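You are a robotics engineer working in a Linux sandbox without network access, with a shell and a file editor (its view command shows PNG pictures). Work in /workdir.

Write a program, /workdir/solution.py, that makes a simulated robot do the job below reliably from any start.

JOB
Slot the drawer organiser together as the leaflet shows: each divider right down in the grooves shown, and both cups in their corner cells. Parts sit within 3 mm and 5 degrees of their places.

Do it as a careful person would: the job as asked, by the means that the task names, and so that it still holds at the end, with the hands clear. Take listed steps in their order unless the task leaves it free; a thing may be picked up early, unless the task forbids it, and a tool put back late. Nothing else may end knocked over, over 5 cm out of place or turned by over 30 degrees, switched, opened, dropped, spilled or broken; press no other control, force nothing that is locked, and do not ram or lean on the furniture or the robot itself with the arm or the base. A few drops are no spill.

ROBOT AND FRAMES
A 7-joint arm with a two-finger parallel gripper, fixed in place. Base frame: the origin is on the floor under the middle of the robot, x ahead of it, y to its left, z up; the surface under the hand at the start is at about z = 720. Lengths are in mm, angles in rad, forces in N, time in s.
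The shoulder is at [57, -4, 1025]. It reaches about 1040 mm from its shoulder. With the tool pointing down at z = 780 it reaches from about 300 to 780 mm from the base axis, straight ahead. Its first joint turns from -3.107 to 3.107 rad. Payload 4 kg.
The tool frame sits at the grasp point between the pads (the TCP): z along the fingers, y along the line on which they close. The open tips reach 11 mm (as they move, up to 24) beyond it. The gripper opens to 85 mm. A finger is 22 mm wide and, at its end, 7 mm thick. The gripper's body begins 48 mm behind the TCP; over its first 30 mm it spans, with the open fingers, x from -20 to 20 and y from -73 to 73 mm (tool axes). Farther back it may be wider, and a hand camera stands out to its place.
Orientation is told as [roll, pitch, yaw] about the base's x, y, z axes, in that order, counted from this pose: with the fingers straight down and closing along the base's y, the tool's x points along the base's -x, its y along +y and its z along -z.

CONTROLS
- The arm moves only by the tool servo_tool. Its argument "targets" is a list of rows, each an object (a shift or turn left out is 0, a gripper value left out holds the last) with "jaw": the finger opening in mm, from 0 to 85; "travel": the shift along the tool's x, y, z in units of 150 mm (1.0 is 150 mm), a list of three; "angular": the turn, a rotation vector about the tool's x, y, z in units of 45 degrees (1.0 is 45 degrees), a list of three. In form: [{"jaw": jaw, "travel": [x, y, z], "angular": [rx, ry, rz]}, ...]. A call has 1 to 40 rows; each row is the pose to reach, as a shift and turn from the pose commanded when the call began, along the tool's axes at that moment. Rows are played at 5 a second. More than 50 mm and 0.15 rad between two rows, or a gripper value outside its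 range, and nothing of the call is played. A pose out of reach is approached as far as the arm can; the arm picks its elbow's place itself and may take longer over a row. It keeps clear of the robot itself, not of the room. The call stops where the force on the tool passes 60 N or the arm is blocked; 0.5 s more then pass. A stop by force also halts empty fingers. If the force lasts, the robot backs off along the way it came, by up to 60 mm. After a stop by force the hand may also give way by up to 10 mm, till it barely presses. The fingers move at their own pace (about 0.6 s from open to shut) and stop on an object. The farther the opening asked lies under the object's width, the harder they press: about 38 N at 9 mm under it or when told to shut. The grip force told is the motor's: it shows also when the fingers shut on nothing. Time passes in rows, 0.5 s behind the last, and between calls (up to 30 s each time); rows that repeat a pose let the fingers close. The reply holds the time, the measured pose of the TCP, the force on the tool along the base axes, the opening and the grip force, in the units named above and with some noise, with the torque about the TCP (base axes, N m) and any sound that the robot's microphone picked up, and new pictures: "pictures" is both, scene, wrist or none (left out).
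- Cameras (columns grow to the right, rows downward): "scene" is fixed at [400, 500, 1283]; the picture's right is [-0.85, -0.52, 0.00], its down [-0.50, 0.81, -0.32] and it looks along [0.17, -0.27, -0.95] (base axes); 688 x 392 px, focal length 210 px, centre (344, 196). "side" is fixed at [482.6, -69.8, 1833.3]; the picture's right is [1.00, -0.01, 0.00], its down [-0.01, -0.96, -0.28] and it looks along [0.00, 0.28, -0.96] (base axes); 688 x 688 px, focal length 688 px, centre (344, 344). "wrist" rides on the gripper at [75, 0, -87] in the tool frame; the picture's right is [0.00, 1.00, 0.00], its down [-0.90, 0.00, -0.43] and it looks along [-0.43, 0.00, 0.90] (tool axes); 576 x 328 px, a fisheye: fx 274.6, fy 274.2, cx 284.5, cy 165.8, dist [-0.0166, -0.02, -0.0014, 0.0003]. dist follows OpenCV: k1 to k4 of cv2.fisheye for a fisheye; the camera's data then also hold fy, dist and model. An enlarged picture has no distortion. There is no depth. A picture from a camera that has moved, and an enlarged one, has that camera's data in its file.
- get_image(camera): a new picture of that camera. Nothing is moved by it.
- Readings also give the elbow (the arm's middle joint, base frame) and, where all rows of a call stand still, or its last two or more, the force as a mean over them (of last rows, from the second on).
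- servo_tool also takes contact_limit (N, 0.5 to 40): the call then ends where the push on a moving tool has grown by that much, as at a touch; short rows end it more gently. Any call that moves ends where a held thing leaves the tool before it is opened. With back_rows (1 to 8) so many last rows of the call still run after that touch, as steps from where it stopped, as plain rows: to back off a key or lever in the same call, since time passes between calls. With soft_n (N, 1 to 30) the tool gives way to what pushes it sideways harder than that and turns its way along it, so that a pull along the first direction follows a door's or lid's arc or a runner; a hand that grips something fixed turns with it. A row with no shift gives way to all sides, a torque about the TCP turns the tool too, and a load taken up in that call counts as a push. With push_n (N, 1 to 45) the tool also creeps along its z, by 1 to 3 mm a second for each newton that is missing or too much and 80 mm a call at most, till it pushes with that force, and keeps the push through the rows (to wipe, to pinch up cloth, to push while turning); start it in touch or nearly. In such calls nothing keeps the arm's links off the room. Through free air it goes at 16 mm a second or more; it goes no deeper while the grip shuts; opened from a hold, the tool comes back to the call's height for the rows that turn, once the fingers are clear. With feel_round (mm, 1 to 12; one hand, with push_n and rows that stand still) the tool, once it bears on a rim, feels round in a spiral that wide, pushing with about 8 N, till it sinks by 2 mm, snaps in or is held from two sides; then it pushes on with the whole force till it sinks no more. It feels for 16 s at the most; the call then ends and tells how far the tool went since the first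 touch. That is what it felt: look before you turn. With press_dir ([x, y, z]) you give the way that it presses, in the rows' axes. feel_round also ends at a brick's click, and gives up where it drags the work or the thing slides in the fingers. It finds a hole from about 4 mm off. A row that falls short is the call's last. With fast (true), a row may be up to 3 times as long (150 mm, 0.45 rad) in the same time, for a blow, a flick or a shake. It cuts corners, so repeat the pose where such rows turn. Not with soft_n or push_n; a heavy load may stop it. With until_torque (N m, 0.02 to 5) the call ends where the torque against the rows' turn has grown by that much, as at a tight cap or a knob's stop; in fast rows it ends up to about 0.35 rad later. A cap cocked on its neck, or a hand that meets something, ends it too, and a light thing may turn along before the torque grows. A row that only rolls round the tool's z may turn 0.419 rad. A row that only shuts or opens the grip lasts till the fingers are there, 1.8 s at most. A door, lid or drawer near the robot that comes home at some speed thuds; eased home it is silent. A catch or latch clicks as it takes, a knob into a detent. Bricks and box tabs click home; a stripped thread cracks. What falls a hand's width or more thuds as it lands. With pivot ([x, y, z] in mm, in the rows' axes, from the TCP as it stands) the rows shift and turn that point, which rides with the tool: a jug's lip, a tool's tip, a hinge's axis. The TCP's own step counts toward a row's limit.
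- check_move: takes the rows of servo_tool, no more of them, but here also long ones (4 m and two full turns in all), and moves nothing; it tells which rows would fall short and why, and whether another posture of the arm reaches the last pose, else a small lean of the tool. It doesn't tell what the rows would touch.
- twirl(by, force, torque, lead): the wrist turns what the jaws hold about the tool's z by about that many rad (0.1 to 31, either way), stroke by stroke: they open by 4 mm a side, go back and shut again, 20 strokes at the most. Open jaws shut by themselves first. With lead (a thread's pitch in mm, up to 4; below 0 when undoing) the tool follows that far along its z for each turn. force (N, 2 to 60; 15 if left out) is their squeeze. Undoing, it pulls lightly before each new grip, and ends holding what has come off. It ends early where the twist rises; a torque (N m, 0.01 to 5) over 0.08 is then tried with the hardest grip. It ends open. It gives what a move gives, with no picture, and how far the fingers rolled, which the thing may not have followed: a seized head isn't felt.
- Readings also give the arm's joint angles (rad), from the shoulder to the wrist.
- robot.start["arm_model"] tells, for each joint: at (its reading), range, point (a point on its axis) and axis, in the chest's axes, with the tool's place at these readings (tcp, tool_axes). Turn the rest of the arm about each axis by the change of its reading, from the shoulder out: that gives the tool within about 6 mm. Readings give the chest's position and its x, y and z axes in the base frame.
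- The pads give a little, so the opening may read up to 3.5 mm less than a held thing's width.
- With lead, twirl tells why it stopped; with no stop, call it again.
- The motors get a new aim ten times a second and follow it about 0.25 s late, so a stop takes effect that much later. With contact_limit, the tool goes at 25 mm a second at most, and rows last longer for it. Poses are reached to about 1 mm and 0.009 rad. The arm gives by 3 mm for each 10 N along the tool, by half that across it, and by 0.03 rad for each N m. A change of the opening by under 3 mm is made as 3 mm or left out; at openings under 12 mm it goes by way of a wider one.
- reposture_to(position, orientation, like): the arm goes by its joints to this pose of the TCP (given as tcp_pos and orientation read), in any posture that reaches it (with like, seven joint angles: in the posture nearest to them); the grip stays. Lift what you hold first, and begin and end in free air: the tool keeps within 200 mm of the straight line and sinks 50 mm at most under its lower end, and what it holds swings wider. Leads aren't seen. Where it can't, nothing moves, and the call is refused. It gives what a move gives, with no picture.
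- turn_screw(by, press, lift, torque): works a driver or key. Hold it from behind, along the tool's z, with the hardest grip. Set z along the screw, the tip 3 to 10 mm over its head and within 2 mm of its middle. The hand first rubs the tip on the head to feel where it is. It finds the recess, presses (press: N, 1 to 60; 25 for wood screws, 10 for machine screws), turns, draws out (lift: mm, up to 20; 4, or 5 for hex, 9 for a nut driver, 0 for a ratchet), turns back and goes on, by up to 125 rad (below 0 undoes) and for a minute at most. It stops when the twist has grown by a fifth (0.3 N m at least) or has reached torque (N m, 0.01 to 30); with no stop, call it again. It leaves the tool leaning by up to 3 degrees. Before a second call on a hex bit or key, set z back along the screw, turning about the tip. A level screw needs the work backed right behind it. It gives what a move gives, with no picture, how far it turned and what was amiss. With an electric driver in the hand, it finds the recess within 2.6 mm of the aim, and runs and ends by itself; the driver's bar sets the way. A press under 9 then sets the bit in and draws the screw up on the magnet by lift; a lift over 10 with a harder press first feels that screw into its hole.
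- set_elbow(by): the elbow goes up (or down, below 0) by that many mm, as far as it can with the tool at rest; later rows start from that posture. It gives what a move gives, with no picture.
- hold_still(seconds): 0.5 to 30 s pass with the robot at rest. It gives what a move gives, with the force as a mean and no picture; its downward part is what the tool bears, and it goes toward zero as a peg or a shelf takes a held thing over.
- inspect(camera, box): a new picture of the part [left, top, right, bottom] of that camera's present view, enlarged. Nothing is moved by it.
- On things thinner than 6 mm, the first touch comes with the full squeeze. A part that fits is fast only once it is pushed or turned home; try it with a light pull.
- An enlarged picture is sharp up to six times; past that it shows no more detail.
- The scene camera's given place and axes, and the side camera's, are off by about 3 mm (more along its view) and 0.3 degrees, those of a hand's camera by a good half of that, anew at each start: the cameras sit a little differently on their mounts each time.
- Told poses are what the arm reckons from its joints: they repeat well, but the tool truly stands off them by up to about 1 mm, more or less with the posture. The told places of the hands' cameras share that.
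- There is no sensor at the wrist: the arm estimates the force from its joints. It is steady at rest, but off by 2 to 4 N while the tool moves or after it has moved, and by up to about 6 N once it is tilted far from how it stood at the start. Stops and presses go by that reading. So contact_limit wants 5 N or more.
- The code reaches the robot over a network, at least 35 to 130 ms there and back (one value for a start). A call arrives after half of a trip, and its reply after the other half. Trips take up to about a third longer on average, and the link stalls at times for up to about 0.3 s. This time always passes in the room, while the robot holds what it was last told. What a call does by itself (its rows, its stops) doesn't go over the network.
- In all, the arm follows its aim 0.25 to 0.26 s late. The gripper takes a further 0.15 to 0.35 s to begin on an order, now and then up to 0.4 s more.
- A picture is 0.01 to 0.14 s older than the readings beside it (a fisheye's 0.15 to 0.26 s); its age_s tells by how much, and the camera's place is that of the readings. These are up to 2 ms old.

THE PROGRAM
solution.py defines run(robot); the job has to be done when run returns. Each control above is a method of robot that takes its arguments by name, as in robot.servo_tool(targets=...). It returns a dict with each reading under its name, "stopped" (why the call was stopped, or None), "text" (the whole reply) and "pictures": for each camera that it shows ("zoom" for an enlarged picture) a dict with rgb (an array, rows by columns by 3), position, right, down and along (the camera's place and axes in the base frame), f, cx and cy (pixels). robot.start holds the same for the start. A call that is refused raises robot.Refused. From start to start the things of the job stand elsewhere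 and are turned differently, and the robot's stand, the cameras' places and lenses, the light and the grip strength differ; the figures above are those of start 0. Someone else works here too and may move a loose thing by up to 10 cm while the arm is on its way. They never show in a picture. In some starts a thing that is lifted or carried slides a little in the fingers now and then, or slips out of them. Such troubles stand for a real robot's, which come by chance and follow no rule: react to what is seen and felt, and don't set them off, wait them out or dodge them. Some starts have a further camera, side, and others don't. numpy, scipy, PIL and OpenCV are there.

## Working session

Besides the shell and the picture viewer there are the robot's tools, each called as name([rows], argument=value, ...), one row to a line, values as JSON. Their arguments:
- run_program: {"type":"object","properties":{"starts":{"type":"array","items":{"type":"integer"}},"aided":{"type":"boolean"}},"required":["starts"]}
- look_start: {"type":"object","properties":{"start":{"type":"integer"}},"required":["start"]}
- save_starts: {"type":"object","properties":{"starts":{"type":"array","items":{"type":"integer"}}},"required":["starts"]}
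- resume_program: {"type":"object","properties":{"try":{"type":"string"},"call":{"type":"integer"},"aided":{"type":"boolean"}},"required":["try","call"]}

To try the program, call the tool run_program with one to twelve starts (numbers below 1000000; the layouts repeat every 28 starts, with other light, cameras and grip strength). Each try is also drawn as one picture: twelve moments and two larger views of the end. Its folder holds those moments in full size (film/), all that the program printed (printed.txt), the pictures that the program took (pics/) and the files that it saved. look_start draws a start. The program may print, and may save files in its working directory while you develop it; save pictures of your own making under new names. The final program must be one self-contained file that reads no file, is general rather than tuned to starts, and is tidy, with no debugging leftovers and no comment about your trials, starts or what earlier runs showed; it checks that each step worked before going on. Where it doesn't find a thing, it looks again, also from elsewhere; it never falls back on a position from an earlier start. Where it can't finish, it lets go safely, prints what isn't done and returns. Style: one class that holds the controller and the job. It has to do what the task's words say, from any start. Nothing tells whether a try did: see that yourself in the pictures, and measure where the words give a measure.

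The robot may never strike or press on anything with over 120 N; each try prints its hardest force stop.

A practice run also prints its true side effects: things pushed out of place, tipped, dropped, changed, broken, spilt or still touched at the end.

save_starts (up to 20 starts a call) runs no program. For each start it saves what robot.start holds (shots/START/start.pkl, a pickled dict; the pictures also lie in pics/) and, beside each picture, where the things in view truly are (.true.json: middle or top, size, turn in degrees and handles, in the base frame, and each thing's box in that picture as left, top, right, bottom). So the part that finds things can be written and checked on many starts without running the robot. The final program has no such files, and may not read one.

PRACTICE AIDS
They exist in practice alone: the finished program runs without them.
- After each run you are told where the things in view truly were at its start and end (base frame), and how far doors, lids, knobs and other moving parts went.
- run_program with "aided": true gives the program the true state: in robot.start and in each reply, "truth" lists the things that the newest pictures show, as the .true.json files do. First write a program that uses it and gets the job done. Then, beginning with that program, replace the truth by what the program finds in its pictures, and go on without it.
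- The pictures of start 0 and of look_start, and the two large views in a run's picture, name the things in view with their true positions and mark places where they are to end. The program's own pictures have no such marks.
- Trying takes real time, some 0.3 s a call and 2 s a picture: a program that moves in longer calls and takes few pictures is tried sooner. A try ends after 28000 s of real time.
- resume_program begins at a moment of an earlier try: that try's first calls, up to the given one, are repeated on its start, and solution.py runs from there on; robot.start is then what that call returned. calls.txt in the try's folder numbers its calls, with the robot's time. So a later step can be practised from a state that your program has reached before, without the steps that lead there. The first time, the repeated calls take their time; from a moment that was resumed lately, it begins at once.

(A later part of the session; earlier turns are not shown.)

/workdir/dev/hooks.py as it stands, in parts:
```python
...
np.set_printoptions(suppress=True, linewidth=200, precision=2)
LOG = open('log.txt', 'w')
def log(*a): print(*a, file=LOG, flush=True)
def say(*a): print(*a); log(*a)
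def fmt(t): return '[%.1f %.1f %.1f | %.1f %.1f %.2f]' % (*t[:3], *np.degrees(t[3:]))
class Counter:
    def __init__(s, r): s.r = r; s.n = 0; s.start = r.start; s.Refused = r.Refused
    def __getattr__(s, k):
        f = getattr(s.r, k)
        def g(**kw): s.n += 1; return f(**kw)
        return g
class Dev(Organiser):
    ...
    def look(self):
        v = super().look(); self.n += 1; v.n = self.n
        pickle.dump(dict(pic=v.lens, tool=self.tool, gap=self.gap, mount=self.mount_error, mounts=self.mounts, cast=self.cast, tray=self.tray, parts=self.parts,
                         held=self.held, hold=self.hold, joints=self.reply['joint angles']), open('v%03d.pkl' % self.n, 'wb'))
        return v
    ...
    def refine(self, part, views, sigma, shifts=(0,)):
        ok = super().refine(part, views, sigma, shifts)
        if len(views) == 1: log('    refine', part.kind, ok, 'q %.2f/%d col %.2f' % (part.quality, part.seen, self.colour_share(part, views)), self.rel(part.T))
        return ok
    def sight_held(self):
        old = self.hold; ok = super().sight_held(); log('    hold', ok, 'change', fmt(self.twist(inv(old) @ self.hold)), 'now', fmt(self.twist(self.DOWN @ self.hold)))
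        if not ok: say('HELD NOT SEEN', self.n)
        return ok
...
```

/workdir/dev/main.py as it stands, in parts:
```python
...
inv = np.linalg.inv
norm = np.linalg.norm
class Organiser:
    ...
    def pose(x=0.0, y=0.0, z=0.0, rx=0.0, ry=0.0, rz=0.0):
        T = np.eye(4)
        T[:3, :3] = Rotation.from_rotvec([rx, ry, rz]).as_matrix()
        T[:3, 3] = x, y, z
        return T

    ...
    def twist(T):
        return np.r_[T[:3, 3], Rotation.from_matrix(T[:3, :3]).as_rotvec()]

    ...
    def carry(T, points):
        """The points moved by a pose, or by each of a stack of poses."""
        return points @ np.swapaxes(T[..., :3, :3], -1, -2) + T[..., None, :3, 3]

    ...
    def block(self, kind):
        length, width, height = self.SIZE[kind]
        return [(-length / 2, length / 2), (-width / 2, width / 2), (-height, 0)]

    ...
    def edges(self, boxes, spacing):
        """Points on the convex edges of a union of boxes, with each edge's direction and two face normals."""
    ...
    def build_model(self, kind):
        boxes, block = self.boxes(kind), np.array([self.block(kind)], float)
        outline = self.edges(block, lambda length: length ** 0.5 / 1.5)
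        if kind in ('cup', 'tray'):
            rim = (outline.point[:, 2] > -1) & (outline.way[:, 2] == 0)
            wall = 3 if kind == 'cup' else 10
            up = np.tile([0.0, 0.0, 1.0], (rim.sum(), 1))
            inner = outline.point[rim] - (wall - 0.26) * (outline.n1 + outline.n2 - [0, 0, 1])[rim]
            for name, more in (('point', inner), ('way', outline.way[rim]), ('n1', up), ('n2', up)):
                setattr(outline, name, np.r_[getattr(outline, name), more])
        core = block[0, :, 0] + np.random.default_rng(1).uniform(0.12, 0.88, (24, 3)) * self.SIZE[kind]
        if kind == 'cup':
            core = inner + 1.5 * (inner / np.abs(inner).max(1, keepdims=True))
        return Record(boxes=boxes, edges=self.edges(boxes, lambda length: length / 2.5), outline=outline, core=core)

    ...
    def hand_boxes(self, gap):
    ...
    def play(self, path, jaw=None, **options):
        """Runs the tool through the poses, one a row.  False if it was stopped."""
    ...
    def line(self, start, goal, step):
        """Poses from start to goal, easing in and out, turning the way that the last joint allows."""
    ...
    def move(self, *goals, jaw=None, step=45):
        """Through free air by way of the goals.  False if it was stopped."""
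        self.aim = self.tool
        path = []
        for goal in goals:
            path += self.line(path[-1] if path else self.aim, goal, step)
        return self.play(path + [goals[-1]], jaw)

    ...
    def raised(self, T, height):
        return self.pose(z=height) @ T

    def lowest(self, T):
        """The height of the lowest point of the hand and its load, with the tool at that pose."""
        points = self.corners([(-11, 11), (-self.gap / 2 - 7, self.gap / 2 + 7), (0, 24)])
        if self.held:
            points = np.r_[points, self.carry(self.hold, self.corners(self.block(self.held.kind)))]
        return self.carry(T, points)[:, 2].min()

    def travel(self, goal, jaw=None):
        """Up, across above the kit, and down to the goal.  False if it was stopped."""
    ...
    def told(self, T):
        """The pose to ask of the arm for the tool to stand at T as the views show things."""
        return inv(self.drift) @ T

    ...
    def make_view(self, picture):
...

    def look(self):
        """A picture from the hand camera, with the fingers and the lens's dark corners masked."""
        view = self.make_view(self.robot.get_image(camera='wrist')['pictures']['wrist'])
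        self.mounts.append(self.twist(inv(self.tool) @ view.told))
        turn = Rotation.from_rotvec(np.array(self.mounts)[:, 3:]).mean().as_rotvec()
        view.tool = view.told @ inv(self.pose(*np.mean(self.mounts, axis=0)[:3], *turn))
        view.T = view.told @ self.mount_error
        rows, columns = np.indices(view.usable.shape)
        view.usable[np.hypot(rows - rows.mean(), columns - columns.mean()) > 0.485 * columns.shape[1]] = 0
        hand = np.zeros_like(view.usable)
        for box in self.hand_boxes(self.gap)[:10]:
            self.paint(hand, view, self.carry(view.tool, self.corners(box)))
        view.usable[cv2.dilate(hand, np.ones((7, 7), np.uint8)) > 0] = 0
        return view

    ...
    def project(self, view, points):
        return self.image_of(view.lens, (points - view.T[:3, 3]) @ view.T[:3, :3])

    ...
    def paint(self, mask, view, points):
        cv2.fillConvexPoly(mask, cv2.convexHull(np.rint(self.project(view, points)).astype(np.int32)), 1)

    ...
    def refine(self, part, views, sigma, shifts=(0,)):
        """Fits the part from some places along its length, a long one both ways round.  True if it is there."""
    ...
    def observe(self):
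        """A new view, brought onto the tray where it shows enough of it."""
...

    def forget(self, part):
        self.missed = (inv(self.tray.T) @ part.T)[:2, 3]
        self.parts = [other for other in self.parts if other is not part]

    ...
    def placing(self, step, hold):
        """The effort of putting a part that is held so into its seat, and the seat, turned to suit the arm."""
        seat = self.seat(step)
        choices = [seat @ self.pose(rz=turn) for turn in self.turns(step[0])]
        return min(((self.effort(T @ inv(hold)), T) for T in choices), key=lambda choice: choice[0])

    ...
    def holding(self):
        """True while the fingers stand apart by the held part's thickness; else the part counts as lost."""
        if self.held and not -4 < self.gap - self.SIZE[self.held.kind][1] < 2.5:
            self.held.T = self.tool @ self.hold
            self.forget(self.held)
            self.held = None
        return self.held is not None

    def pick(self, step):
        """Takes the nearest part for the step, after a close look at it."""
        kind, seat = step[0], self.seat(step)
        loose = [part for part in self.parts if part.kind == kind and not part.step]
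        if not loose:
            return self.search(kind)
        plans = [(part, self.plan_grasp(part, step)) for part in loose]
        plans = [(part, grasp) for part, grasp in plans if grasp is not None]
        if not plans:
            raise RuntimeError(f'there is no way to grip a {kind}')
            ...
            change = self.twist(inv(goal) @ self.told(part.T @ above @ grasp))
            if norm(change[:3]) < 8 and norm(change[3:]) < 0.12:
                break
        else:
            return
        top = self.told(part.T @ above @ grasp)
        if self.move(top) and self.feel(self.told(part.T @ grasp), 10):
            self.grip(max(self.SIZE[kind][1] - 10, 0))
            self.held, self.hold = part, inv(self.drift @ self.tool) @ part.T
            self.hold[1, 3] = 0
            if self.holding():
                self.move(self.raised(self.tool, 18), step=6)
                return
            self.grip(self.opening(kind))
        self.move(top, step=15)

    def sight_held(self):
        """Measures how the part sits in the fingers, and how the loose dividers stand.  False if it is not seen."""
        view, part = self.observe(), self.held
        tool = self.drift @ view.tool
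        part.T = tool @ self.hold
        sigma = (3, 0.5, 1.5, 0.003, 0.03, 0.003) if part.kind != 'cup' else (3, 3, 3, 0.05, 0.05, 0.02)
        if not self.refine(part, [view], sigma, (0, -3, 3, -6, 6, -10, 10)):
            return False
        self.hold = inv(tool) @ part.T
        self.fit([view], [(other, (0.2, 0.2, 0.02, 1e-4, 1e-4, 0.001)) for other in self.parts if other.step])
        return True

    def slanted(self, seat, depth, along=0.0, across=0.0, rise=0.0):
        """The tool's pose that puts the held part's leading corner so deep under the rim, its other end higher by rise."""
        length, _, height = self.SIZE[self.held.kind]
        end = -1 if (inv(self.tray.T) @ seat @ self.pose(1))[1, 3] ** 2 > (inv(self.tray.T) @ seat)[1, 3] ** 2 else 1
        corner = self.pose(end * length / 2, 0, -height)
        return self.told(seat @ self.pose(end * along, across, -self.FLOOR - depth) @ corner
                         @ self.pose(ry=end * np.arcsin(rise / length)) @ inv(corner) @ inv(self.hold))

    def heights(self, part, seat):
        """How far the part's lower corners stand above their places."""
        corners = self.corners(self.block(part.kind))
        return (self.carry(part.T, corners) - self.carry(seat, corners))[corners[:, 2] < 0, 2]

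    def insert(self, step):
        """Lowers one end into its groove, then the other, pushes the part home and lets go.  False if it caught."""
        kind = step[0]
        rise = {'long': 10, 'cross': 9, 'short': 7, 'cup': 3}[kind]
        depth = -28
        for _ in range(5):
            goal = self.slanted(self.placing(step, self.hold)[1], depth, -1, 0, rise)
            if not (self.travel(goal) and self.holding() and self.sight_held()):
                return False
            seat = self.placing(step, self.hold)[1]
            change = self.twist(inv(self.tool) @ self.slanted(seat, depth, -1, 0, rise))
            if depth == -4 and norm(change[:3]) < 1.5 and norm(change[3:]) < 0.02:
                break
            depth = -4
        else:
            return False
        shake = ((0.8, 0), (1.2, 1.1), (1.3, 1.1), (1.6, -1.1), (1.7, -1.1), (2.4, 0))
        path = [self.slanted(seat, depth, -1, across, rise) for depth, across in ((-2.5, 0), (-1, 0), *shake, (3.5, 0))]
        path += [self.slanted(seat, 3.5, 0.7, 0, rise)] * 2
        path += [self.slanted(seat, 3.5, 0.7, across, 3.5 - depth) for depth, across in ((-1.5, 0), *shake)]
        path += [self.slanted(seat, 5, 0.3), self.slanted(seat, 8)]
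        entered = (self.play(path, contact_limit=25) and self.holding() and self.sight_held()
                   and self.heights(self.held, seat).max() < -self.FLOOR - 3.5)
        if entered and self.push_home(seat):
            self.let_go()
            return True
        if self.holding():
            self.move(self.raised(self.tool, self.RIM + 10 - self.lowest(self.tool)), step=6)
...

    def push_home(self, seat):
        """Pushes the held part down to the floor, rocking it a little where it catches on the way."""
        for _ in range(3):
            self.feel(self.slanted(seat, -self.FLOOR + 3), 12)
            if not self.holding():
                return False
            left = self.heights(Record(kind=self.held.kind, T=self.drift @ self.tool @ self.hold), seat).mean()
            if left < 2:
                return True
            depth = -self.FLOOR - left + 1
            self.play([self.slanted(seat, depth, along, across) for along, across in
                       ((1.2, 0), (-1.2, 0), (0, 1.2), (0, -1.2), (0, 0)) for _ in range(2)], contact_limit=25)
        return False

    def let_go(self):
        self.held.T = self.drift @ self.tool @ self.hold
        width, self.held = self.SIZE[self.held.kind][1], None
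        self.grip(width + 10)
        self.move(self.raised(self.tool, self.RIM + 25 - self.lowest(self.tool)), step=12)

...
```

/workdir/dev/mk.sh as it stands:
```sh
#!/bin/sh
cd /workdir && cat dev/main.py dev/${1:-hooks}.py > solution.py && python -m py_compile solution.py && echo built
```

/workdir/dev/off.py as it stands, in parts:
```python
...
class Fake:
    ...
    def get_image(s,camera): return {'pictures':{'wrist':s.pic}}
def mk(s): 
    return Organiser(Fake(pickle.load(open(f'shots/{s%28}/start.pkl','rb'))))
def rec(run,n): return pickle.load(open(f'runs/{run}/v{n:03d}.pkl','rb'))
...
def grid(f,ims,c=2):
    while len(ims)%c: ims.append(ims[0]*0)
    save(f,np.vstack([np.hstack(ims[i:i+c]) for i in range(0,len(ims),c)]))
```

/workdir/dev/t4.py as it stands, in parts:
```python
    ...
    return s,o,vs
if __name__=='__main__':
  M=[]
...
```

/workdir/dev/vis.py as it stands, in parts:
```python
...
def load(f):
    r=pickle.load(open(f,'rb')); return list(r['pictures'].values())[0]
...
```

View /workdir/v/a.png

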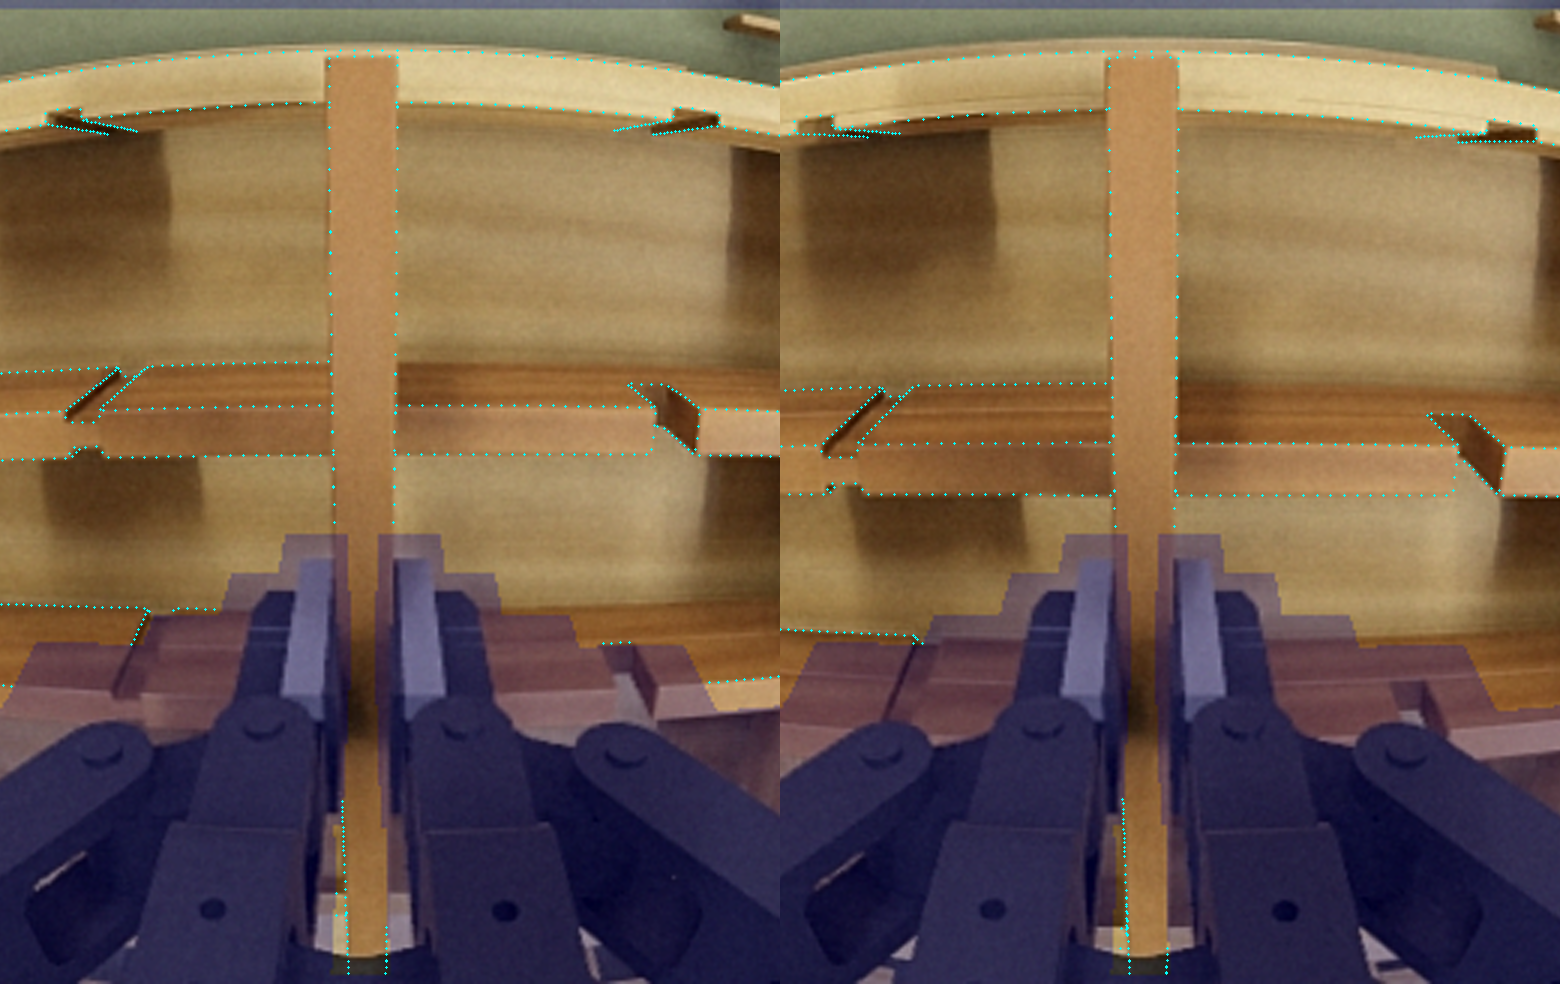

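View /workdir/start0/pics/000_side.png

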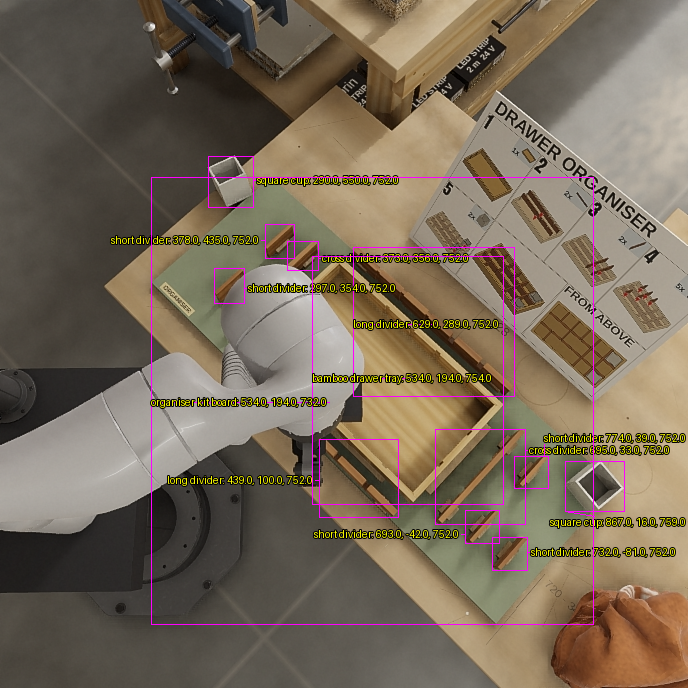

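```bash
cd /workdir; cp dev/main.py dev/main_v1.py; python - <<'EOF'
import re
s=open('dev/main.py').read()
def rep(a,b,n=1):
    global s
    assert s.count(a)>=1,a
    s=s.replace(a,b)
rep('''    def look(self):
        """A picture from the hand camera, with the fingers and the lens's dark corners masked."""
        view = self.make_view(self.robot.get_image(camera='wrist')['pictures']['wrist'])
''','''    def look(self, box=None):
        """A picture from the hand camera, or that box of it enlarged, with the hand and dark corners masked."""
        if box:
            view = self.make_view(self.robot.inspect(camera='wrist', box=box)['pictures']['zoom'])
        else:
            view = self.make_view(self.robot.get_image(camera='wrist')['pictures']['wrist'])
''')
rep('''        view.usable[np.hypot(rows - rows.mean(), columns - columns.mean()) > 0.485 * columns.shape[1]] = 0
        hand = np.zeros_like(view.usable)
        for box in self.hand_boxes(self.gap)[:10]:
            self.paint(hand, view, self.carry(view.tool, self.corners(box)))
''','''        if not box:
            view.usable[np.hypot(rows - rows.mean(), columns - columns.mean()) > 0.485 * columns.shape[1]] = 0
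        hand = np.zeros_like(view.usable)
        for piece in [*self.hand_boxes(self.gap)[:10], ((-20, 20), (-20, 20), (-60, -50 if self.gap > 15 else -10))]:
            self.paint(hand, view, self.carry(view.tool, self.corners(piece)))
''')
rep('''edges=self.edges(boxes, lambda length: length / 2.5), outline''','''edges=self.edges(boxes, lambda length: length / 2.5), outline''')
rep('''            self.held, self.hold = part, inv(self.drift @ self.tool) @ part.T
            self.hold[1, 3] = 0
''','''            self.held, self.hold = part, self.squared(inv(self.drift @ self.tool) @ part.T)
''')
rep('''    def pick(self, step):
''','''    def squared(self, hold):
        """The hold once the pads have turned the part flat against themselves."""
        normal = hold[:3, np.abs(hold[1, :3]).argmax()]
        turn = np.cross(normal * np.sign(normal[1]), [0, 1, 0])
        hold = self.pose(0, 0, 0, *(turn / np.sinc(np.arcsin(norm(turn)) / np.pi))) @ hold
        hold[1, 3] = 0
        return hold

    def pick(self, step):
''')
rep('''        view, part = self.observe(), self.held
        tool = self.drift @ view.tool
        part.T = tool @ self.hold
        sigma = (3, 0.5, 1.5, 0.003, 0.03, 0.003) if part.kind != 'cup' else (3, 3, 3, 0.05, 0.05, 0.02)
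        if not self.refine(part, [view], sigma, (0, -3, 3, -6, 6, -10, 10)):
            return False
''','''        view, close, part = self.observe(), self.look([184, 0, 384, 200]), self.held
        tool, close.T = self.drift @ view.tool, view.T
        part.T = tool @ self.hold
        sigma = (5, 0.5, 5, 1e-4, 0.1, 0.003) if part.kind != 'cup' else (3, 3, 3, 0.05, 0.05, 0.02)
        if not self.refine(part, [view, close], sigma, (0, -3, 3, -6, 6, -10, 10)):
            return False
''')
a=s.index('    def slanted('); b=s.index('    def push_home(')
s=s[:a]+'''    def slanted(self, seat, depth, along=0.0, across=0.0, rise=0.0):
        """The tool's pose that puts the held part's camera end so deep under the rim, its other end higher by rise."""
        length, _, height = self.SIZE[self.held.kind]
        end = np.sign(self.hold[0, 0])
        corner = self.pose(end * length / 2, 0, -height)
        return self.told(seat @ self.pose(end * along, across, -self.FLOOR - depth) @ corner
                         @ self.pose(ry=end * np.arcsin(rise / length)) @ inv(corner) @ inv(self.hold))

    def heights(self, part, seat):
        """How far the part's lower corners stand above their places."""
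        corners = self.corners(self.block(part.kind))
        return (self.carry(part.T, corners) - self.carry(seat, corners))[corners[:, 2] < 0, 2]

    def insert(self, step):
        """Lowers one end into its groove, then the other, pushes the part home and lets go.  False if it caught."""
        rise, sway = {'long': (14, 2), 'cross': (12, 1.7), 'short': (9, 1.4), 'cup': (3, 1.5)}[step[0]]
        depth = -28
        for _ in range(5):
            goal = self.slanted(self.placing(step, self.hold)[1], depth, -0.6, 0, rise)
            if not (self.travel(goal) and self.holding() and self.sight_held()):
                return False
            seat = self.placing(step, self.hold)[1]
            change = self.twist(inv(self.tool) @ self.slanted(seat, depth, -0.6, 0, rise))
            if depth == -5 and norm(change[:3]) < 2 and norm(change[3:]) < 0.03:
                break
            depth = -5
        else:
            return False
        weave = list(zip(np.linspace(-2, 5, 17), sway * np.resize([0, 1, 1, 0, -1, -1], 17) * np.r_[np.ones(15), 0, 0]))
        path = [self.slanted(seat, depth, -0.6, across, rise) for depth, across in [(-3.5, 0)] + weave]
        path += [self.slanted(seat, 5, 0.8, 0, rise)] * 2
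        path += [self.slanted(seat, 5, 0.8, across, 5 - depth) for depth, across in weave]
        path += [self.slanted(seat, depth, 0.3) for depth in (7, 10, 10)]
        entered = (self.play(path, contact_limit=25) and self.holding() and self.sight_held()
                   and self.heights(self.held, seat).max() < -self.FLOOR - 4)
        if entered and self.push_home(seat):
            self.let_go()
            return True
        if self.holding():
            self.move(self.raised(self.tool, self.RIM + 10 - self.lowest(self.tool)), step=6)
        return False

'''+s[b:]
open('dev/main.py','w').write(s)
h=open('dev/hooks.py').read()
h=h.replace('''    def look(self):
        v = super().look(); self.n += 1; v.n = self.n
''','''    def look(self, box=None):
        v = super().look(box); self.n += 1; v.n = self.n
''').replace("joints=self.reply['joint angles'])","joints=self.reply['joint angles'], box=box, call=self.robot.n, truth=self.robot.truth, drift=self.drift)")
h=h.replace("def g(**kw): s.n += 1; return f(**kw)","def g(**kw):\n            s.n += 1; r = f(**kw); s.truth = r.get('truth'); return r").replace("s.Refused = r.Refused","s.Refused = r.Refused; s.truth = None")
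h=h.replace("if len(views) == 1: log('    refine'","if len(views) <= 2: log('    refine'")
h=h.replace("def fmt(t):","""def hfmt(h):
    if h[0, 0] < 0: h = h @ Organiser.pose(rz=np.pi)
    return fmt(Organiser.twist(h @ Organiser.pose(rx=np.pi)))
def fmt(t):""").replace("fmt(self.twist(self.DOWN @ self.hold))","hfmt(self.hold)")
h=h.replace("    def forget(","""    def squared(self, hold):
        h = super().squared(hold); self.hold = h
        if DATA: self.look(); self.look([184, 0, 384, 200])
        return h
    def forget(""").replace("LOG = open","DATA = True\nLOG = open")
open('dev/hooks.py','w').write(h)
EOF
sh dev/mk.sh; python - <<'EOF'
import pickle
d=pickle.load(open('/workdir/runs/006_start6/hover_z.pkl','rb'))
p=d['pictures']['zoom'] if 'pictures' in d else d
print({k:(v if k!='rgb' else v.shape) for k,v in p.items()})
d=pickle.load(open('/workdir/runs/006_start6/hover.pkl','rb'))
p=d['pictures']['wrist'] if 'pictures' in d else d
print({k:(v if k!='rgb' else v.shape) for k,v in p.items()})
EOF
```

```text
built
{'position': array([492.8, 260. , 912.7]), 'right': array([ 7.055e-01,  7.087e-01, -4.000e-04]), 'down': array([ 0.6405, -0.6374,  0.4284]), 'along': array([ 0.3033, -0.3025, -0.9036]), 'f': 641.5, 'cx': 289.5, 'cy': 484.7, 'age_s': 0.18, 'rgb': (576, 576, 3)}
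{'position': array([492.8, 260. , 912.7]), 'right': array([ 7.055e-01,  7.088e-01, -5.000e-04]), 'down': array([ 0.6405, -0.6373,  0.4285]), 'along': array([ 0.3033, -0.3025, -0.9036]), 'f': 274.6, 'cx': 284.5, 'cy': 165.8, 'fy': 274.2, 'dist': array([-0.0166, -0.02  , -0.0014,  0.0003]), 'model': 'fisheye', 'age_s': 0.187, 'rgb': (328, 576, 3)}
```

run_program(starts=[113,114], aided=true)

```text
start 113: the program ran to its end; ended at 447 s after 261 calls; force stops 0; side effects: organiser rail2 is still touched; picture: runs/012_start113/film.png
truly, at the start (base frame, mm): long divider middle [368.0, 241.0, 752.0], turned -45.0 degrees; cross divider middle [302.0, 497.0, 752.0], turned -45.0 degrees; square cup middle [285.0, 653.0, 759.0], turned 108.0 degrees; long divider middle [558.0, 431.0, 752.0], turned -45.0 degrees; cross divider middle [624.0, 175.0, 752.0], turned -45.0 degrees; square cup middle [750.0, 134.0, 759.0], turned -45.0 degrees; short divider middle [308.0, 576.0, 752.0], turned -45.0 degrees; short divider middle [226.0, 495.0, 752.0], turned -45.0 degrees; short divider middle [704.0, 180.0, 752.0], turned -45.0 degrees; short divider middle [622.0, 99.0, 752.0], turned -45.0 degrees; short divider middle [661.0, 60.0, 752.0], turned -45.0 degrees; bamboo drawer tray middle [463.0, 336.0, 754.0], turned -45.0 degrees; organiser kit board middle [463.0, 336.0, 732.0], turned -45.0 degrees
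truly, at the end (base frame, mm): long divider middle [369.0, 241.0, 752.0], turned -45.0 degrees; cross divider middle [303.0, 497.0, 752.0], turned -45.0 degrees; square cup middle [286.0, 652.0, 759.0], turned 108.0 degrees; long divider middle [489.0, 357.0, 803.0], turned -45.0 degrees; cross divider middle [625.0, 174.0, 752.0], turned -45.0 degrees; square cup middle [750.0, 134.0, 759.0], turned -45.0 degrees; short divider middle [308.0, 576.0, 752.0], turned -45.0 degrees; short divider middle [227.0, 495.0, 752.0], turned -45.0 degrees; short divider middle [704.0, 180.0, 752.0], turned -45.0 degrees; short divider middle [623.0, 99.0, 752.0], turned -45.0 degrees; short divider middle [662.0, 60.0, 752.0], turned -45.0 degrees; bamboo drawer tray middle [464.0, 335.0, 754.0], turned -45.0 degrees; organiser kit board middle [464.0, 335.0, 732.0], turned -45.0 degrees; organiser leaflet middle [704.0, 540.0, 853.0], turned -46.0 degrees
NOINSERT ('long', 0, 33) view 16 call 35
NOINSERT ('long', 0, 33) view 22 call 52
NOINSERT ('long', 0, 33) view 28 call 63
NOINSERT ('long', 0, 33) view 34 call 80
NOINSERT ('long', 0, 33) view 40 call 97
NOINSERT ('long', 0, 33) view 46 call 114
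NOINSERT ('long', 0, 33) view 52 call 131
NOINSERT ('long', 0, 33) view 58 call 148
NOINSERT ('long', 0, 33) view 64 call 165
NOINSERT ('long', 0, 33) view 70 call 182
NOINSERT ('long', 0, 33) view 76 call 193
NOINSERT ('long', 0, 33) view 82 call 210
NOINSERT ('long', 0, 33) view 88 call 227
NOINSERT ('long', 0, 33) view 94 call 244
NOINSERT ('long', 0, 33) view 100 call 261
Traceback (most recent call last):
  File "solution.py", line 1008, in run
    try: o.work()
         ~~~~~~^^
  File "solution.py", line 934, in work
    self.carry_out(step)
    ~~~~~~~~~~~~~~^^^^^^
  File "solution.py", line 928, in carry_out
    raise RuntimeError(f'a {step[0]} would not go into its place')
RuntimeError: a long would not go into its place

placed 0 views 100 real 456

start 114: the program ran to its end; ended at 520 s after 390 calls; force stops 0; side effects: organiser cross2 is still touched; picture: runs/012_start114/film.png
truly, at the start (base frame, mm): long divider middle [404.0, 276.0, 752.0], turned -45.0 degrees; cross divider middle [337.0, 532.0, 752.0], turned -45.0 degrees; square cup middle [242.0, 704.0, 754.0], turned 91.0 degrees; long divider middle [593.0, 466.0, 752.0], turned -45.0 degrees; cross divider middle [660.0, 210.0, 752.0], turned -45.0 degrees; square cup middle [785.0, 170.0, 759.0], turned -45.0 degrees; short divider middle [343.0, 612.0, 752.0], turned -45.0 degrees; short divider middle [262.0, 530.0, 752.0], turned -45.0 degrees; short divider middle [739.0, 216.0, 752.0], turned -45.0 degrees; short divider middle [658.0, 134.0, 752.0], turned -45.0 degrees; short divider middle [697.0, 95.0, 752.0], turned -45.0 degrees; bamboo drawer tray middle [499.0, 371.0, 754.0], turned -45.0 degrees; organiser kit board middle [499.0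, 371.0, 732.0], turned -45.0 degrees
truly, at the end (base frame, mm): long divider middle [475.0, 349.0, 757.0], turned -45.0 degrees; cross divider middle [338.0, 533.0, 752.0], turned -45.0 degrees; square cup middle [242.0, 705.0, 754.0], turned 92.0 degrees; long divider middle [522.0, 395.0, 757.0], turned -45.0 degrees; cross divider middle [535.0, 338.0, 803.0], turned -45.0 degrees; square cup middle [785.0, 170.0, 759.0], turned -45.0 degrees; short divider middle [343.0, 612.0, 752.0], turned -45.0 degrees; short divider middle [262.0, 530.0, 752.0], turned -45.0 degrees; short divider middle [739.0, 216.0, 752.0], turned -45.0 degrees; short divider middle [658.0, 134.0, 752.0], turned -45.0 degrees; short divider middle [697.0, 96.0, 752.0], turned -45.0 degrees; bamboo drawer tray middle [499.0, 372.0, 754.0], turned -45.0 degrees; organiser kit board middle [499.0, 371.0, 732.0], turned -45.0 degrees; organiser leaflet middle [705.0, 613.0, 853.0], turned -53.0 degrees
NOINSERT ('long', 0, 33) view 18 call 38
NOINSERT ('long', 0, 33) view 24 call 49
NOINSERT ('long', 0, 33) view 30 call 66
NOINSERT ('long', 0, 33) view 36 call 77
NOINSERT ('long', 0, 33) view 42 call 88
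NOINSERT ('long', 0, 33) view 52 call 107
NOINSERT ('long', 0, 33) view 58 call 118
NOINSERT ('cross', 50.2, 0) view 86 call 188
NOINSERT ('cross', 50.2, 0) view 92 call 205
NOINSERT ('cross', 50.2, 0) view 102 call 220
NOINSERT ('cross', 50.2, 0) view 112 call 235
NOINSERT ('cross', 50.2, 0) view 122 call 252
NOINSERT ('cross', 50.2, 0) view 132 call 267
NOINSERT ('cross', 50.2, 0) view 138 call 278
NOINSERT ('cross', 50.2, 0) view 146 call 292
NOINSERT ('cross', 50.2, 0) view 156 call 309
NOINSERT ('cross', 50.2, 0) view 162 call 320
NOINSERT ('cross', 50.2, 0) view 168 call 337
NOINSERT ('cross', 50.2, 0) view 174 call 348
NOINSERT ('cross', 50.2, 0) view 180 call 359
NOINSERT ('cross', 50.2, 0) view 186 call 370
NOINSERT ('cross', 50.2, 0) view 194 call 390
Traceback (most recent call last):
  File "solution.py", line 1008, in run
    try: o.work()
         ~~~~~~^^
  File "solution.py", line 934, in work
    self.carry_out(step)
    ~~~~~~~~~~~~~~^^^^^^
  File "solution.py", line 928, in carry_out
    raise RuntimeError(f'a {step[0]} would not go into its place')
RuntimeError: a cross would not go into its place

placed 2 views 194 real 557
```

```bash
cd /workdir; sed -n 5,42p runs/012_start113/log.txt | cut -c1-170; cat > dev/z1.py <<'EOF'
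from off import *
run=sys.argv[1]; ims=[]
for n in map(int,sys.argv[2:]):
    d=rec(run,n); ims.append(np.asarray(d['pic']['rgb'])[:, 150:430])
grid('v/a.png',ims,len(ims))
EOF
python dev/z1.py 012_start113 10 12 14 16
```

```text
pick ('long', 0, 33, 0) call 15
  view 8 call 17 tool [0.3 134.4 45.9 | 0.0 0.0 -179.75] trayq 0.71/532 drift [0.3 -0.1 -0.1 | 0.1 0.0 0.00]
    refine long True q 0.94/232 col 0.95 [-0.2 134.2 -5.1 | 0.3 -0.1 -0.01]
    play 19 11 {'contact_limit': 10} stop: None F [-1.0, -0.3, 1.0] gap 22.4 err [-0.3 0.1 -0.1 | 0.3 -0.0 0.06] q 
  picked True 10.0 [0.3 0.0 9.2 | -0.0 0.0 0.00]
insert ('long', 0, 33, 0) call 23
  view 11 call 26 tool [0.6 33.0 83.5 | 3.5 0.3 179.88] trayq 0.83/534 drift [0.0 0.2 -0.2 | -0.0 -0.0 -0.04]
    refine long True q 0.72/230 col 0.94 [0.4 31.9 77.2 | -0.2 1.8 -0.05]
    hold True change [-0.3 -0.8 2.7 | 0.0 -0.4 -0.00] now [0.0 0.8 6.5 | 0.0 0.4 0.00]
  view 13 call 29 tool [0.9 33.4 58.5 | 4.3 -0.3 179.92] trayq 0.89/473 drift [0.4 -0.1 0.5 | 0.0 0.0 -0.02]
    refine long True q 0.75/211 col 0.94 [1.1 32.6 52.0 | 0.2 2.9 0.01]
    hold True change [0.1 -0.1 0.6 | 0.0 0.5 0.02] now [0.1 0.9 5.9 | 0.0 -0.1 -0.02]
    play 32 40 {'contact_limit': 25} stop: None F [0.6, -0.6, -0.2] gap 10.0 err [0.6 -1.0 0.8 | 0.0 -0.2 -0.03] q 
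  view 15 call 33 tool [0.3 34.6 35.7 | 0.2 0.1 179.98] trayq 0.82/441 drift [0.0 0.4 0.2 | -0.0 0.0 -0.04]
    refine long True q 0.82/196 col 0.94 [0.5 33.3 29.8 | -0.1 2.1 -0.06]
    hold True change [0.1 0.1 0.2 | 0.0 1.9 -0.10] now [0.2 0.8 5.7 | -0.0 -2.0 0.08]
    play 35 8 {} stop: None F [0.9, -0.8, -1.6] gap 10.0 err [-1.0 -0.1 -1.4 | 0.1 -0.0 -0.02] q [ 1.   0.8  0.6  1.4 -0.5  1.1 -1.1]
NOINSERT ('long', 0, 33) view 16 call 35
insert ('long', 0, 33, 0) call 35
  view 17 call 37 tool [1.3 34.0 80.1 | 0.1 0.1 179.97] trayq 0.84/526 drift [-0.0 0.7 0.2 | -0.0 -0.0 -0.03]
    refine long True q 0.81/196 col 0.94 [1.5 32.4 73.7 | -0.1 0.3 -0.00]
    hold True change [0.1 -0.0 -0.4 | -0.0 -1.8 0.08] now [0.3 0.9 6.1 | 0.0 -0.2 -0.00]
  view 19 call 40 tool [1.6 34.6 58.3 | -3.8 -0.0 -179.82] trayq 0.89/472 drift [0.0 0.4 0.3 | -0.0 -0.0 -0.01]
    refine long True q 0.81/196 col 0.93 [1.5 33.3 52.6 | -0.0 3.1 0.18]
    hold True change [-0.1 -0.0 0.8 | -0.0 0.5 0.02] now [0.2 0.9 5.3 | -0.0 -0.7 -0.02]
    play 43 40 {'contact_limit': 25} stop: None F [0.2, -0.8, 1.1] gap 10.0 err [-0.4 -0.6 0.3 | 0.1 0.1 0.03] q 
  view 21 call 44 tool [-0.2 34.5 35.4 | -1.3 -0.0 179.90] trayq 0.85/439 drift [-0.1 0.4 0.3 | -0.0 -0.0 -0.02]
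    refine long True q 0.82/196 col 0.93 [-0.0 33.2 29.9 | 0.0 0.1 0.03]
    hold True change [0.0 -0.0 0.1 | -0.0 0.3 0.08] now [0.2 0.9 5.2 | 0.0 -1.0 -0.10]
    play 46 9 {'contact_limit': 12} stop: None F [-2.4, -2.9, 11.8] gap 10.0 err [-0.2 -0.5 -6.4 | -0.0 -0.4 -0.12] q 
    play 47 10 {'contact_limit': 25} stop: None F [0.7, -0.5, 0.4] gap 10.0 err [-0.3 0.2 -1.1 | 0.1 -0.3 -0.00] q 
    play 48 2 {'contact_limit': 12} stop: None F [-2.0, -2.4, 10.7] gap 10.0 err [-0.2 0.2 -6.4 | -0.0 -0.3 -0.00] q 
    play 49 10 {'contact_limit': 25} stop: None F [0.7, -0.2, -0.2] gap 10.0 err [0.2 0.5 -1.1 | 0.1 -0.2 -0.00] q 
    play 50 2 {'contact_limit': 12} stop: None F [-2.1, -2.4, 10.5] gap 10.0 err [0.3 0.4 -6.4 | -0.0 -0.2 -0.00] q 
    play 51 10 {'contact_limit': 25} stop: None F [0.4, -0.6, 0.0] gap 10.0 err [0.2 0.4 -1.1 | -0.0 -0.2 -0.00] q 
NOINSERT ('long', 0, 33) view 22 call 52
insert ('long', 0, 33, 0) call 52
  view 23 call 54 tool [0.9 34.7 80.7 | 1.9 0.2 179.88] trayq 0.79/526 drift [0.2 0.5 0.3 | -0.0 0.0 -0.04]
```

View /workdir/v/a.png

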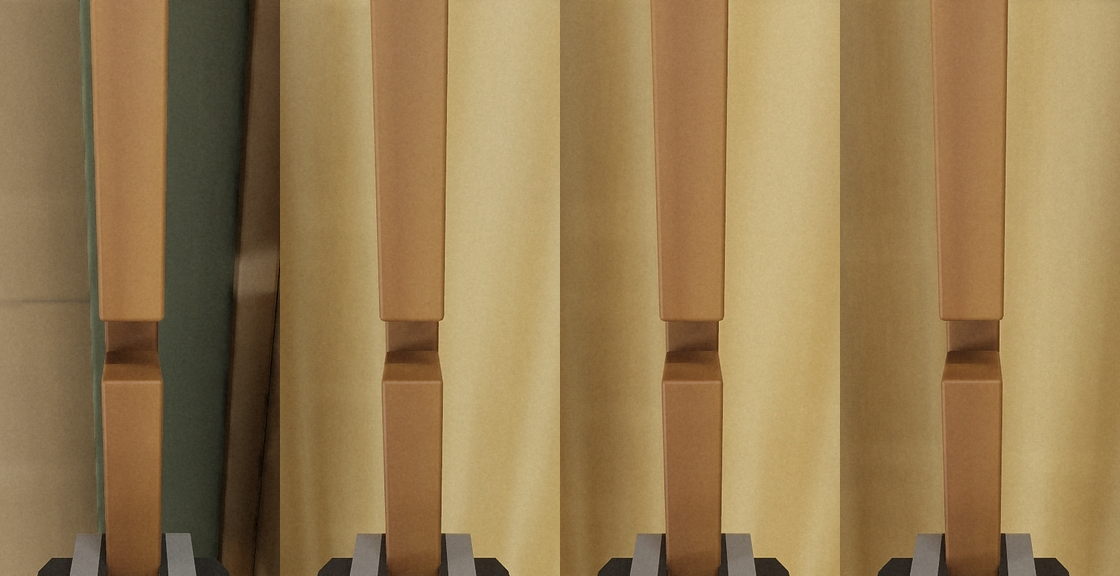

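```bash
cd /workdir; export OMP_NUM_THREADS=1 OPENBLAS_NUM_THREADS=1; cat > dev/z2.py <<'EOF'
from off import *
import matplotlib; matplotlib.use('Agg'); import matplotlib.pyplot as plt
def load(run,n):
    s=int(run.split('start')[1]); o=mk(s); d=rec(run,n)
    o.robot.inspect=lambda camera,box: {'pictures':{'zoom':d['pic']}}
    o.robot.pic=d['pic']; o.tool=d['tool']; o.gap=d['gap']; o.mount_error=d['mount']; o.mounts=d['mounts']; o.cast=d['cast']; o.tray=d['tray']; o.parts=d['parts']; o.held=d['held']; o.hold=d['hold']
    return o,o.look(d.get('box')),d
def prof(o,v,hold,x0,x1,half):
    T=v.tool@hold; ys=np.arange(-half-1.5,half+1.51,0.02); xs=np.sign(hold[0,0])*np.arange(x0,x1,0.2)
    P=np.stack([*np.meshgrid(xs,ys),np.zeros((len(ys),len(xs)))],-1); q=o.project(v,o.carry(T,P.reshape(-1,3))).reshape(len(ys),len(xs),2).astype(np.float32)
    return ys,cv2.remap(np.asarray(v.lens['rgb'],np.float32),q[...,0],q[...,1],cv2.INTER_CUBIC).mean(1)
if __name__=='__main__':
    run=sys.argv[1]; ns=list(map(int,sys.argv[2:])); hold=rec(run,ns[0])['hold']
    fig,ax=plt.subplots(len(ns),2,figsize=(11,1.7*len(ns)))
    for i,n in enumerate(ns):
        o,v,d=load(run,n); half=5 if not d['held'] else o.SIZE[d['held'].kind][1]/2
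        half=round(d['gap'])/2
        for j,(a,b) in enumerate(((20,40),(70,90))):
            ys,p=prof(o,v,hold,a,b,half)
            for c,k in enumerate('rgb'): ax[i,j].plot(ys,p[:,c],k)
            ax[i,j].grid(); ax[i,j].set_xticks(np.arange(-half-1,half+1.1,1))
    plt.tight_layout(); plt.savefig('v/a.png',dpi=90)
EOF
python -c "import matplotlib" && python dev/z2.py 012_start113 10 12 14 9 11
```

```text
Traceback (most recent call last):
  File "<string>", line 1, in <module>
    import matplotlib
ModuleNotFoundError: No module named 'matplotlib'
```

View /workdir/v/a.png

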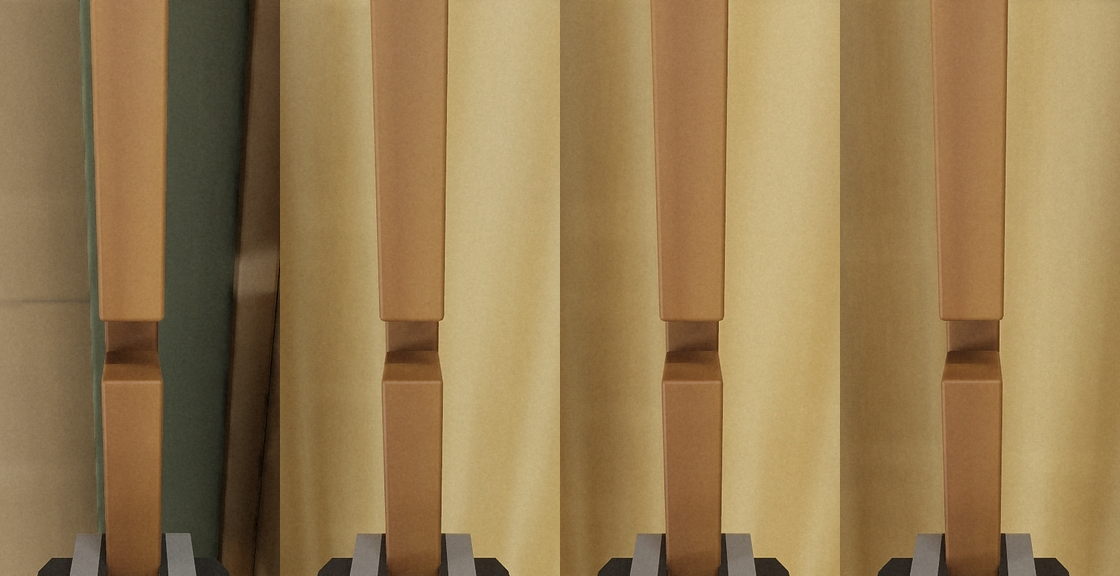

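```bash
cd /workdir; export OMP_NUM_THREADS=1 OPENBLAS_NUM_THREADS=1; cat > dev/z2.py <<'EOF'
from off import *
def load(run,n):
    s=int(run.split('start')[1]); o=mk(s); d=rec(run,n)
    o.robot.inspect=lambda camera,box: {'pictures':{'zoom':d['pic']}}
    o.robot.pic=d['pic']; o.tool=d['tool']; o.gap=d['gap']; o.mount_error=d['mount']; o.mounts=d['mounts']; o.cast=d['cast']; o.tray=d['tray']; o.parts=d['parts']; o.held=d['held']; o.hold=d['hold']
    return o,o.look(d.get('box')),d
def prof(o,v,hold,x0,x1,half):
    T=v.tool@hold; ys=np.arange(-half-2,half+2.01,0.02); xs=np.sign(hold[0,0])*np.arange(x0,x1,0.2)
    P=np.stack([*np.meshgrid(xs,ys),np.zeros((len(ys),len(xs)))],-1); q=o.project(v,o.carry(T,P.reshape(-1,3))).reshape(len(ys),len(xs),2).astype(np.float32)
    return ys,cv2.remap(np.asarray(v.lens['rgb'],np.float32),q[...,0],q[...,1],cv2.INTER_CUBIC).mean(1)
def plot(ys,p,W=500,H=130):
    im=np.full((H,W,3),255,np.uint8); X=lambda y:((y-ys[0])/(ys[-1]-ys[0])*W)
    for y in range(int(ys[0]),int(ys[-1])+1): cv2.line(im,(int(X(y)),0),(int(X(y)),H),(200,200,200) if y else (0,0,0))
    for c in range(3): cv2.polylines(im,[np.c_[X(ys),H-p[:,c]/240*H].astype(np.int32)],False,tuple(int(k) for k in np.eye(3)[c]*200),1,cv2.LINE_AA)
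    im[-1]=0; return im
if __name__=='__main__':
    run=sys.argv[1]; ns=list(map(int,sys.argv[2:])); hold=rec(run,ns[0])['hold']; ims=[]
    for i,n in enumerate(ns):
        o,v,d=load(run,n); half=round(d['gap'])/2
        for j,(a,b) in enumerate(((20,40),(70,90))): ims.append(plot(*prof(o,v,hold,a,b,half)))
    grid('v/a.png',ims,2)
EOF
python dev/z2.py 012_start113 10 12 14 9 11
```

```text
(no output)
```

View /workdir/v/a.png

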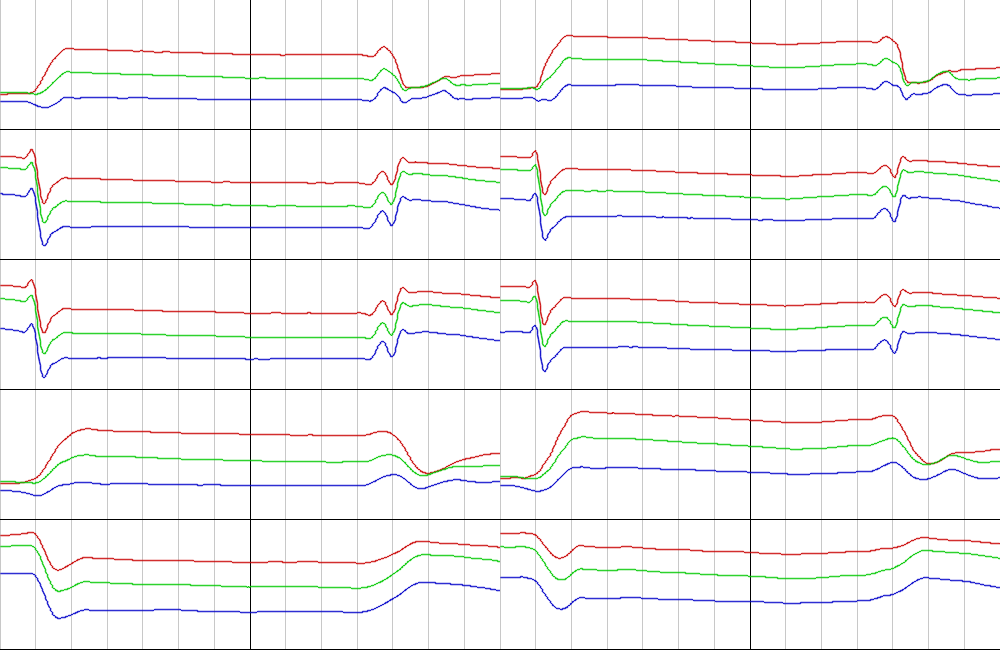

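```bash
cd /workdir; export OMP_NUM_THREADS=1 OPENBLAS_NUM_THREADS=1; cat > dev/z3.py <<'EOF'
from z2 import *
run=sys.argv[1]; ns=list(map(int,sys.argv[2:])); hold=rec(run,ns[0])['hold']; ims=[]
for i,n in enumerate(ns):
    o,v,d=load(run,n); half=round(d['gap'])/2
    for j,(a,b) in enumerate(((20,40),(62,78))):
        ys,p=prof(o,v,hold,a,b,half); c=p[np.abs(ys)<half-2].mean(0); c/=norm(c)
        orth=norm(p-(p@c)[:,None]*c,axis=1); l=np.log(p+4); t=l[:,0]-l[:,1]
        ims.append(plot(ys,np.c_[orth*6,t*500,p[:,1]],H=110))
grid('v/a.png',ims,2)
EOF
python dev/z3.py 012_start113 10 12 16 22; cp v/a.png v/b.png; grep -n "picked" runs/012_start114/log.txt; grep -B3 -A3 "picked True 8" runs/012_start114/log.txt | cut -c1-150; python dev/z3.py 012_start114 78 80 82 86; python -c "
import cv2,numpy as np; cv2.imwrite('v/a.png',np.vstack([cv2.imread('v/b.png'),cv2.imread('v/a.png')]))"
```

```text
12:  picked True 9.9 [0.7 0.0 10.9 | -0.0 0.3 0.00]
133:  picked True 9.9 [0.2 0.0 8.7 | -0.0 0.0 -0.00]
153:  picked True 8.1 [-12.3 0.0 3.3 | -0.0 0.3 -0.00]
  view 76 call 161 tool [228.3 11.4 39.0 | 0.2 0.4 -90.09] trayq 0.67/601 drift [0.1 -0.7 -0.5 | 0.0 -0.0 -0.04]
    refine cross True q 0.95/302 col 0.96 [227.5 -1.3 -5.0 | 0.2 -0.4 89.99]
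    play 163 11 {'contact_limit': 10} stop: None F [-0.3, -0.3, 2.5] gap 20.7 err [0.2 0.5 -0.3 | 0.2 0.0 0.06] q 
  picked True 8.1 [-12.3 0.0 3.3 | -0.0 0.3 -0.00]
insert ('cross', 50.2, 0, 1.5707963267948966) call 167
  view 79 call 170 tool [51.0 14.2 75.1 | -3.1 -2.8 -89.65] trayq 0.91/864 drift [0.3 -1.0 0.1 | 0.1 -0.0 0.01]
    refine cross True q 0.68/198 col 0.94 [50.5 2.1 72.7 | -2.2 2.5 90.22]
```

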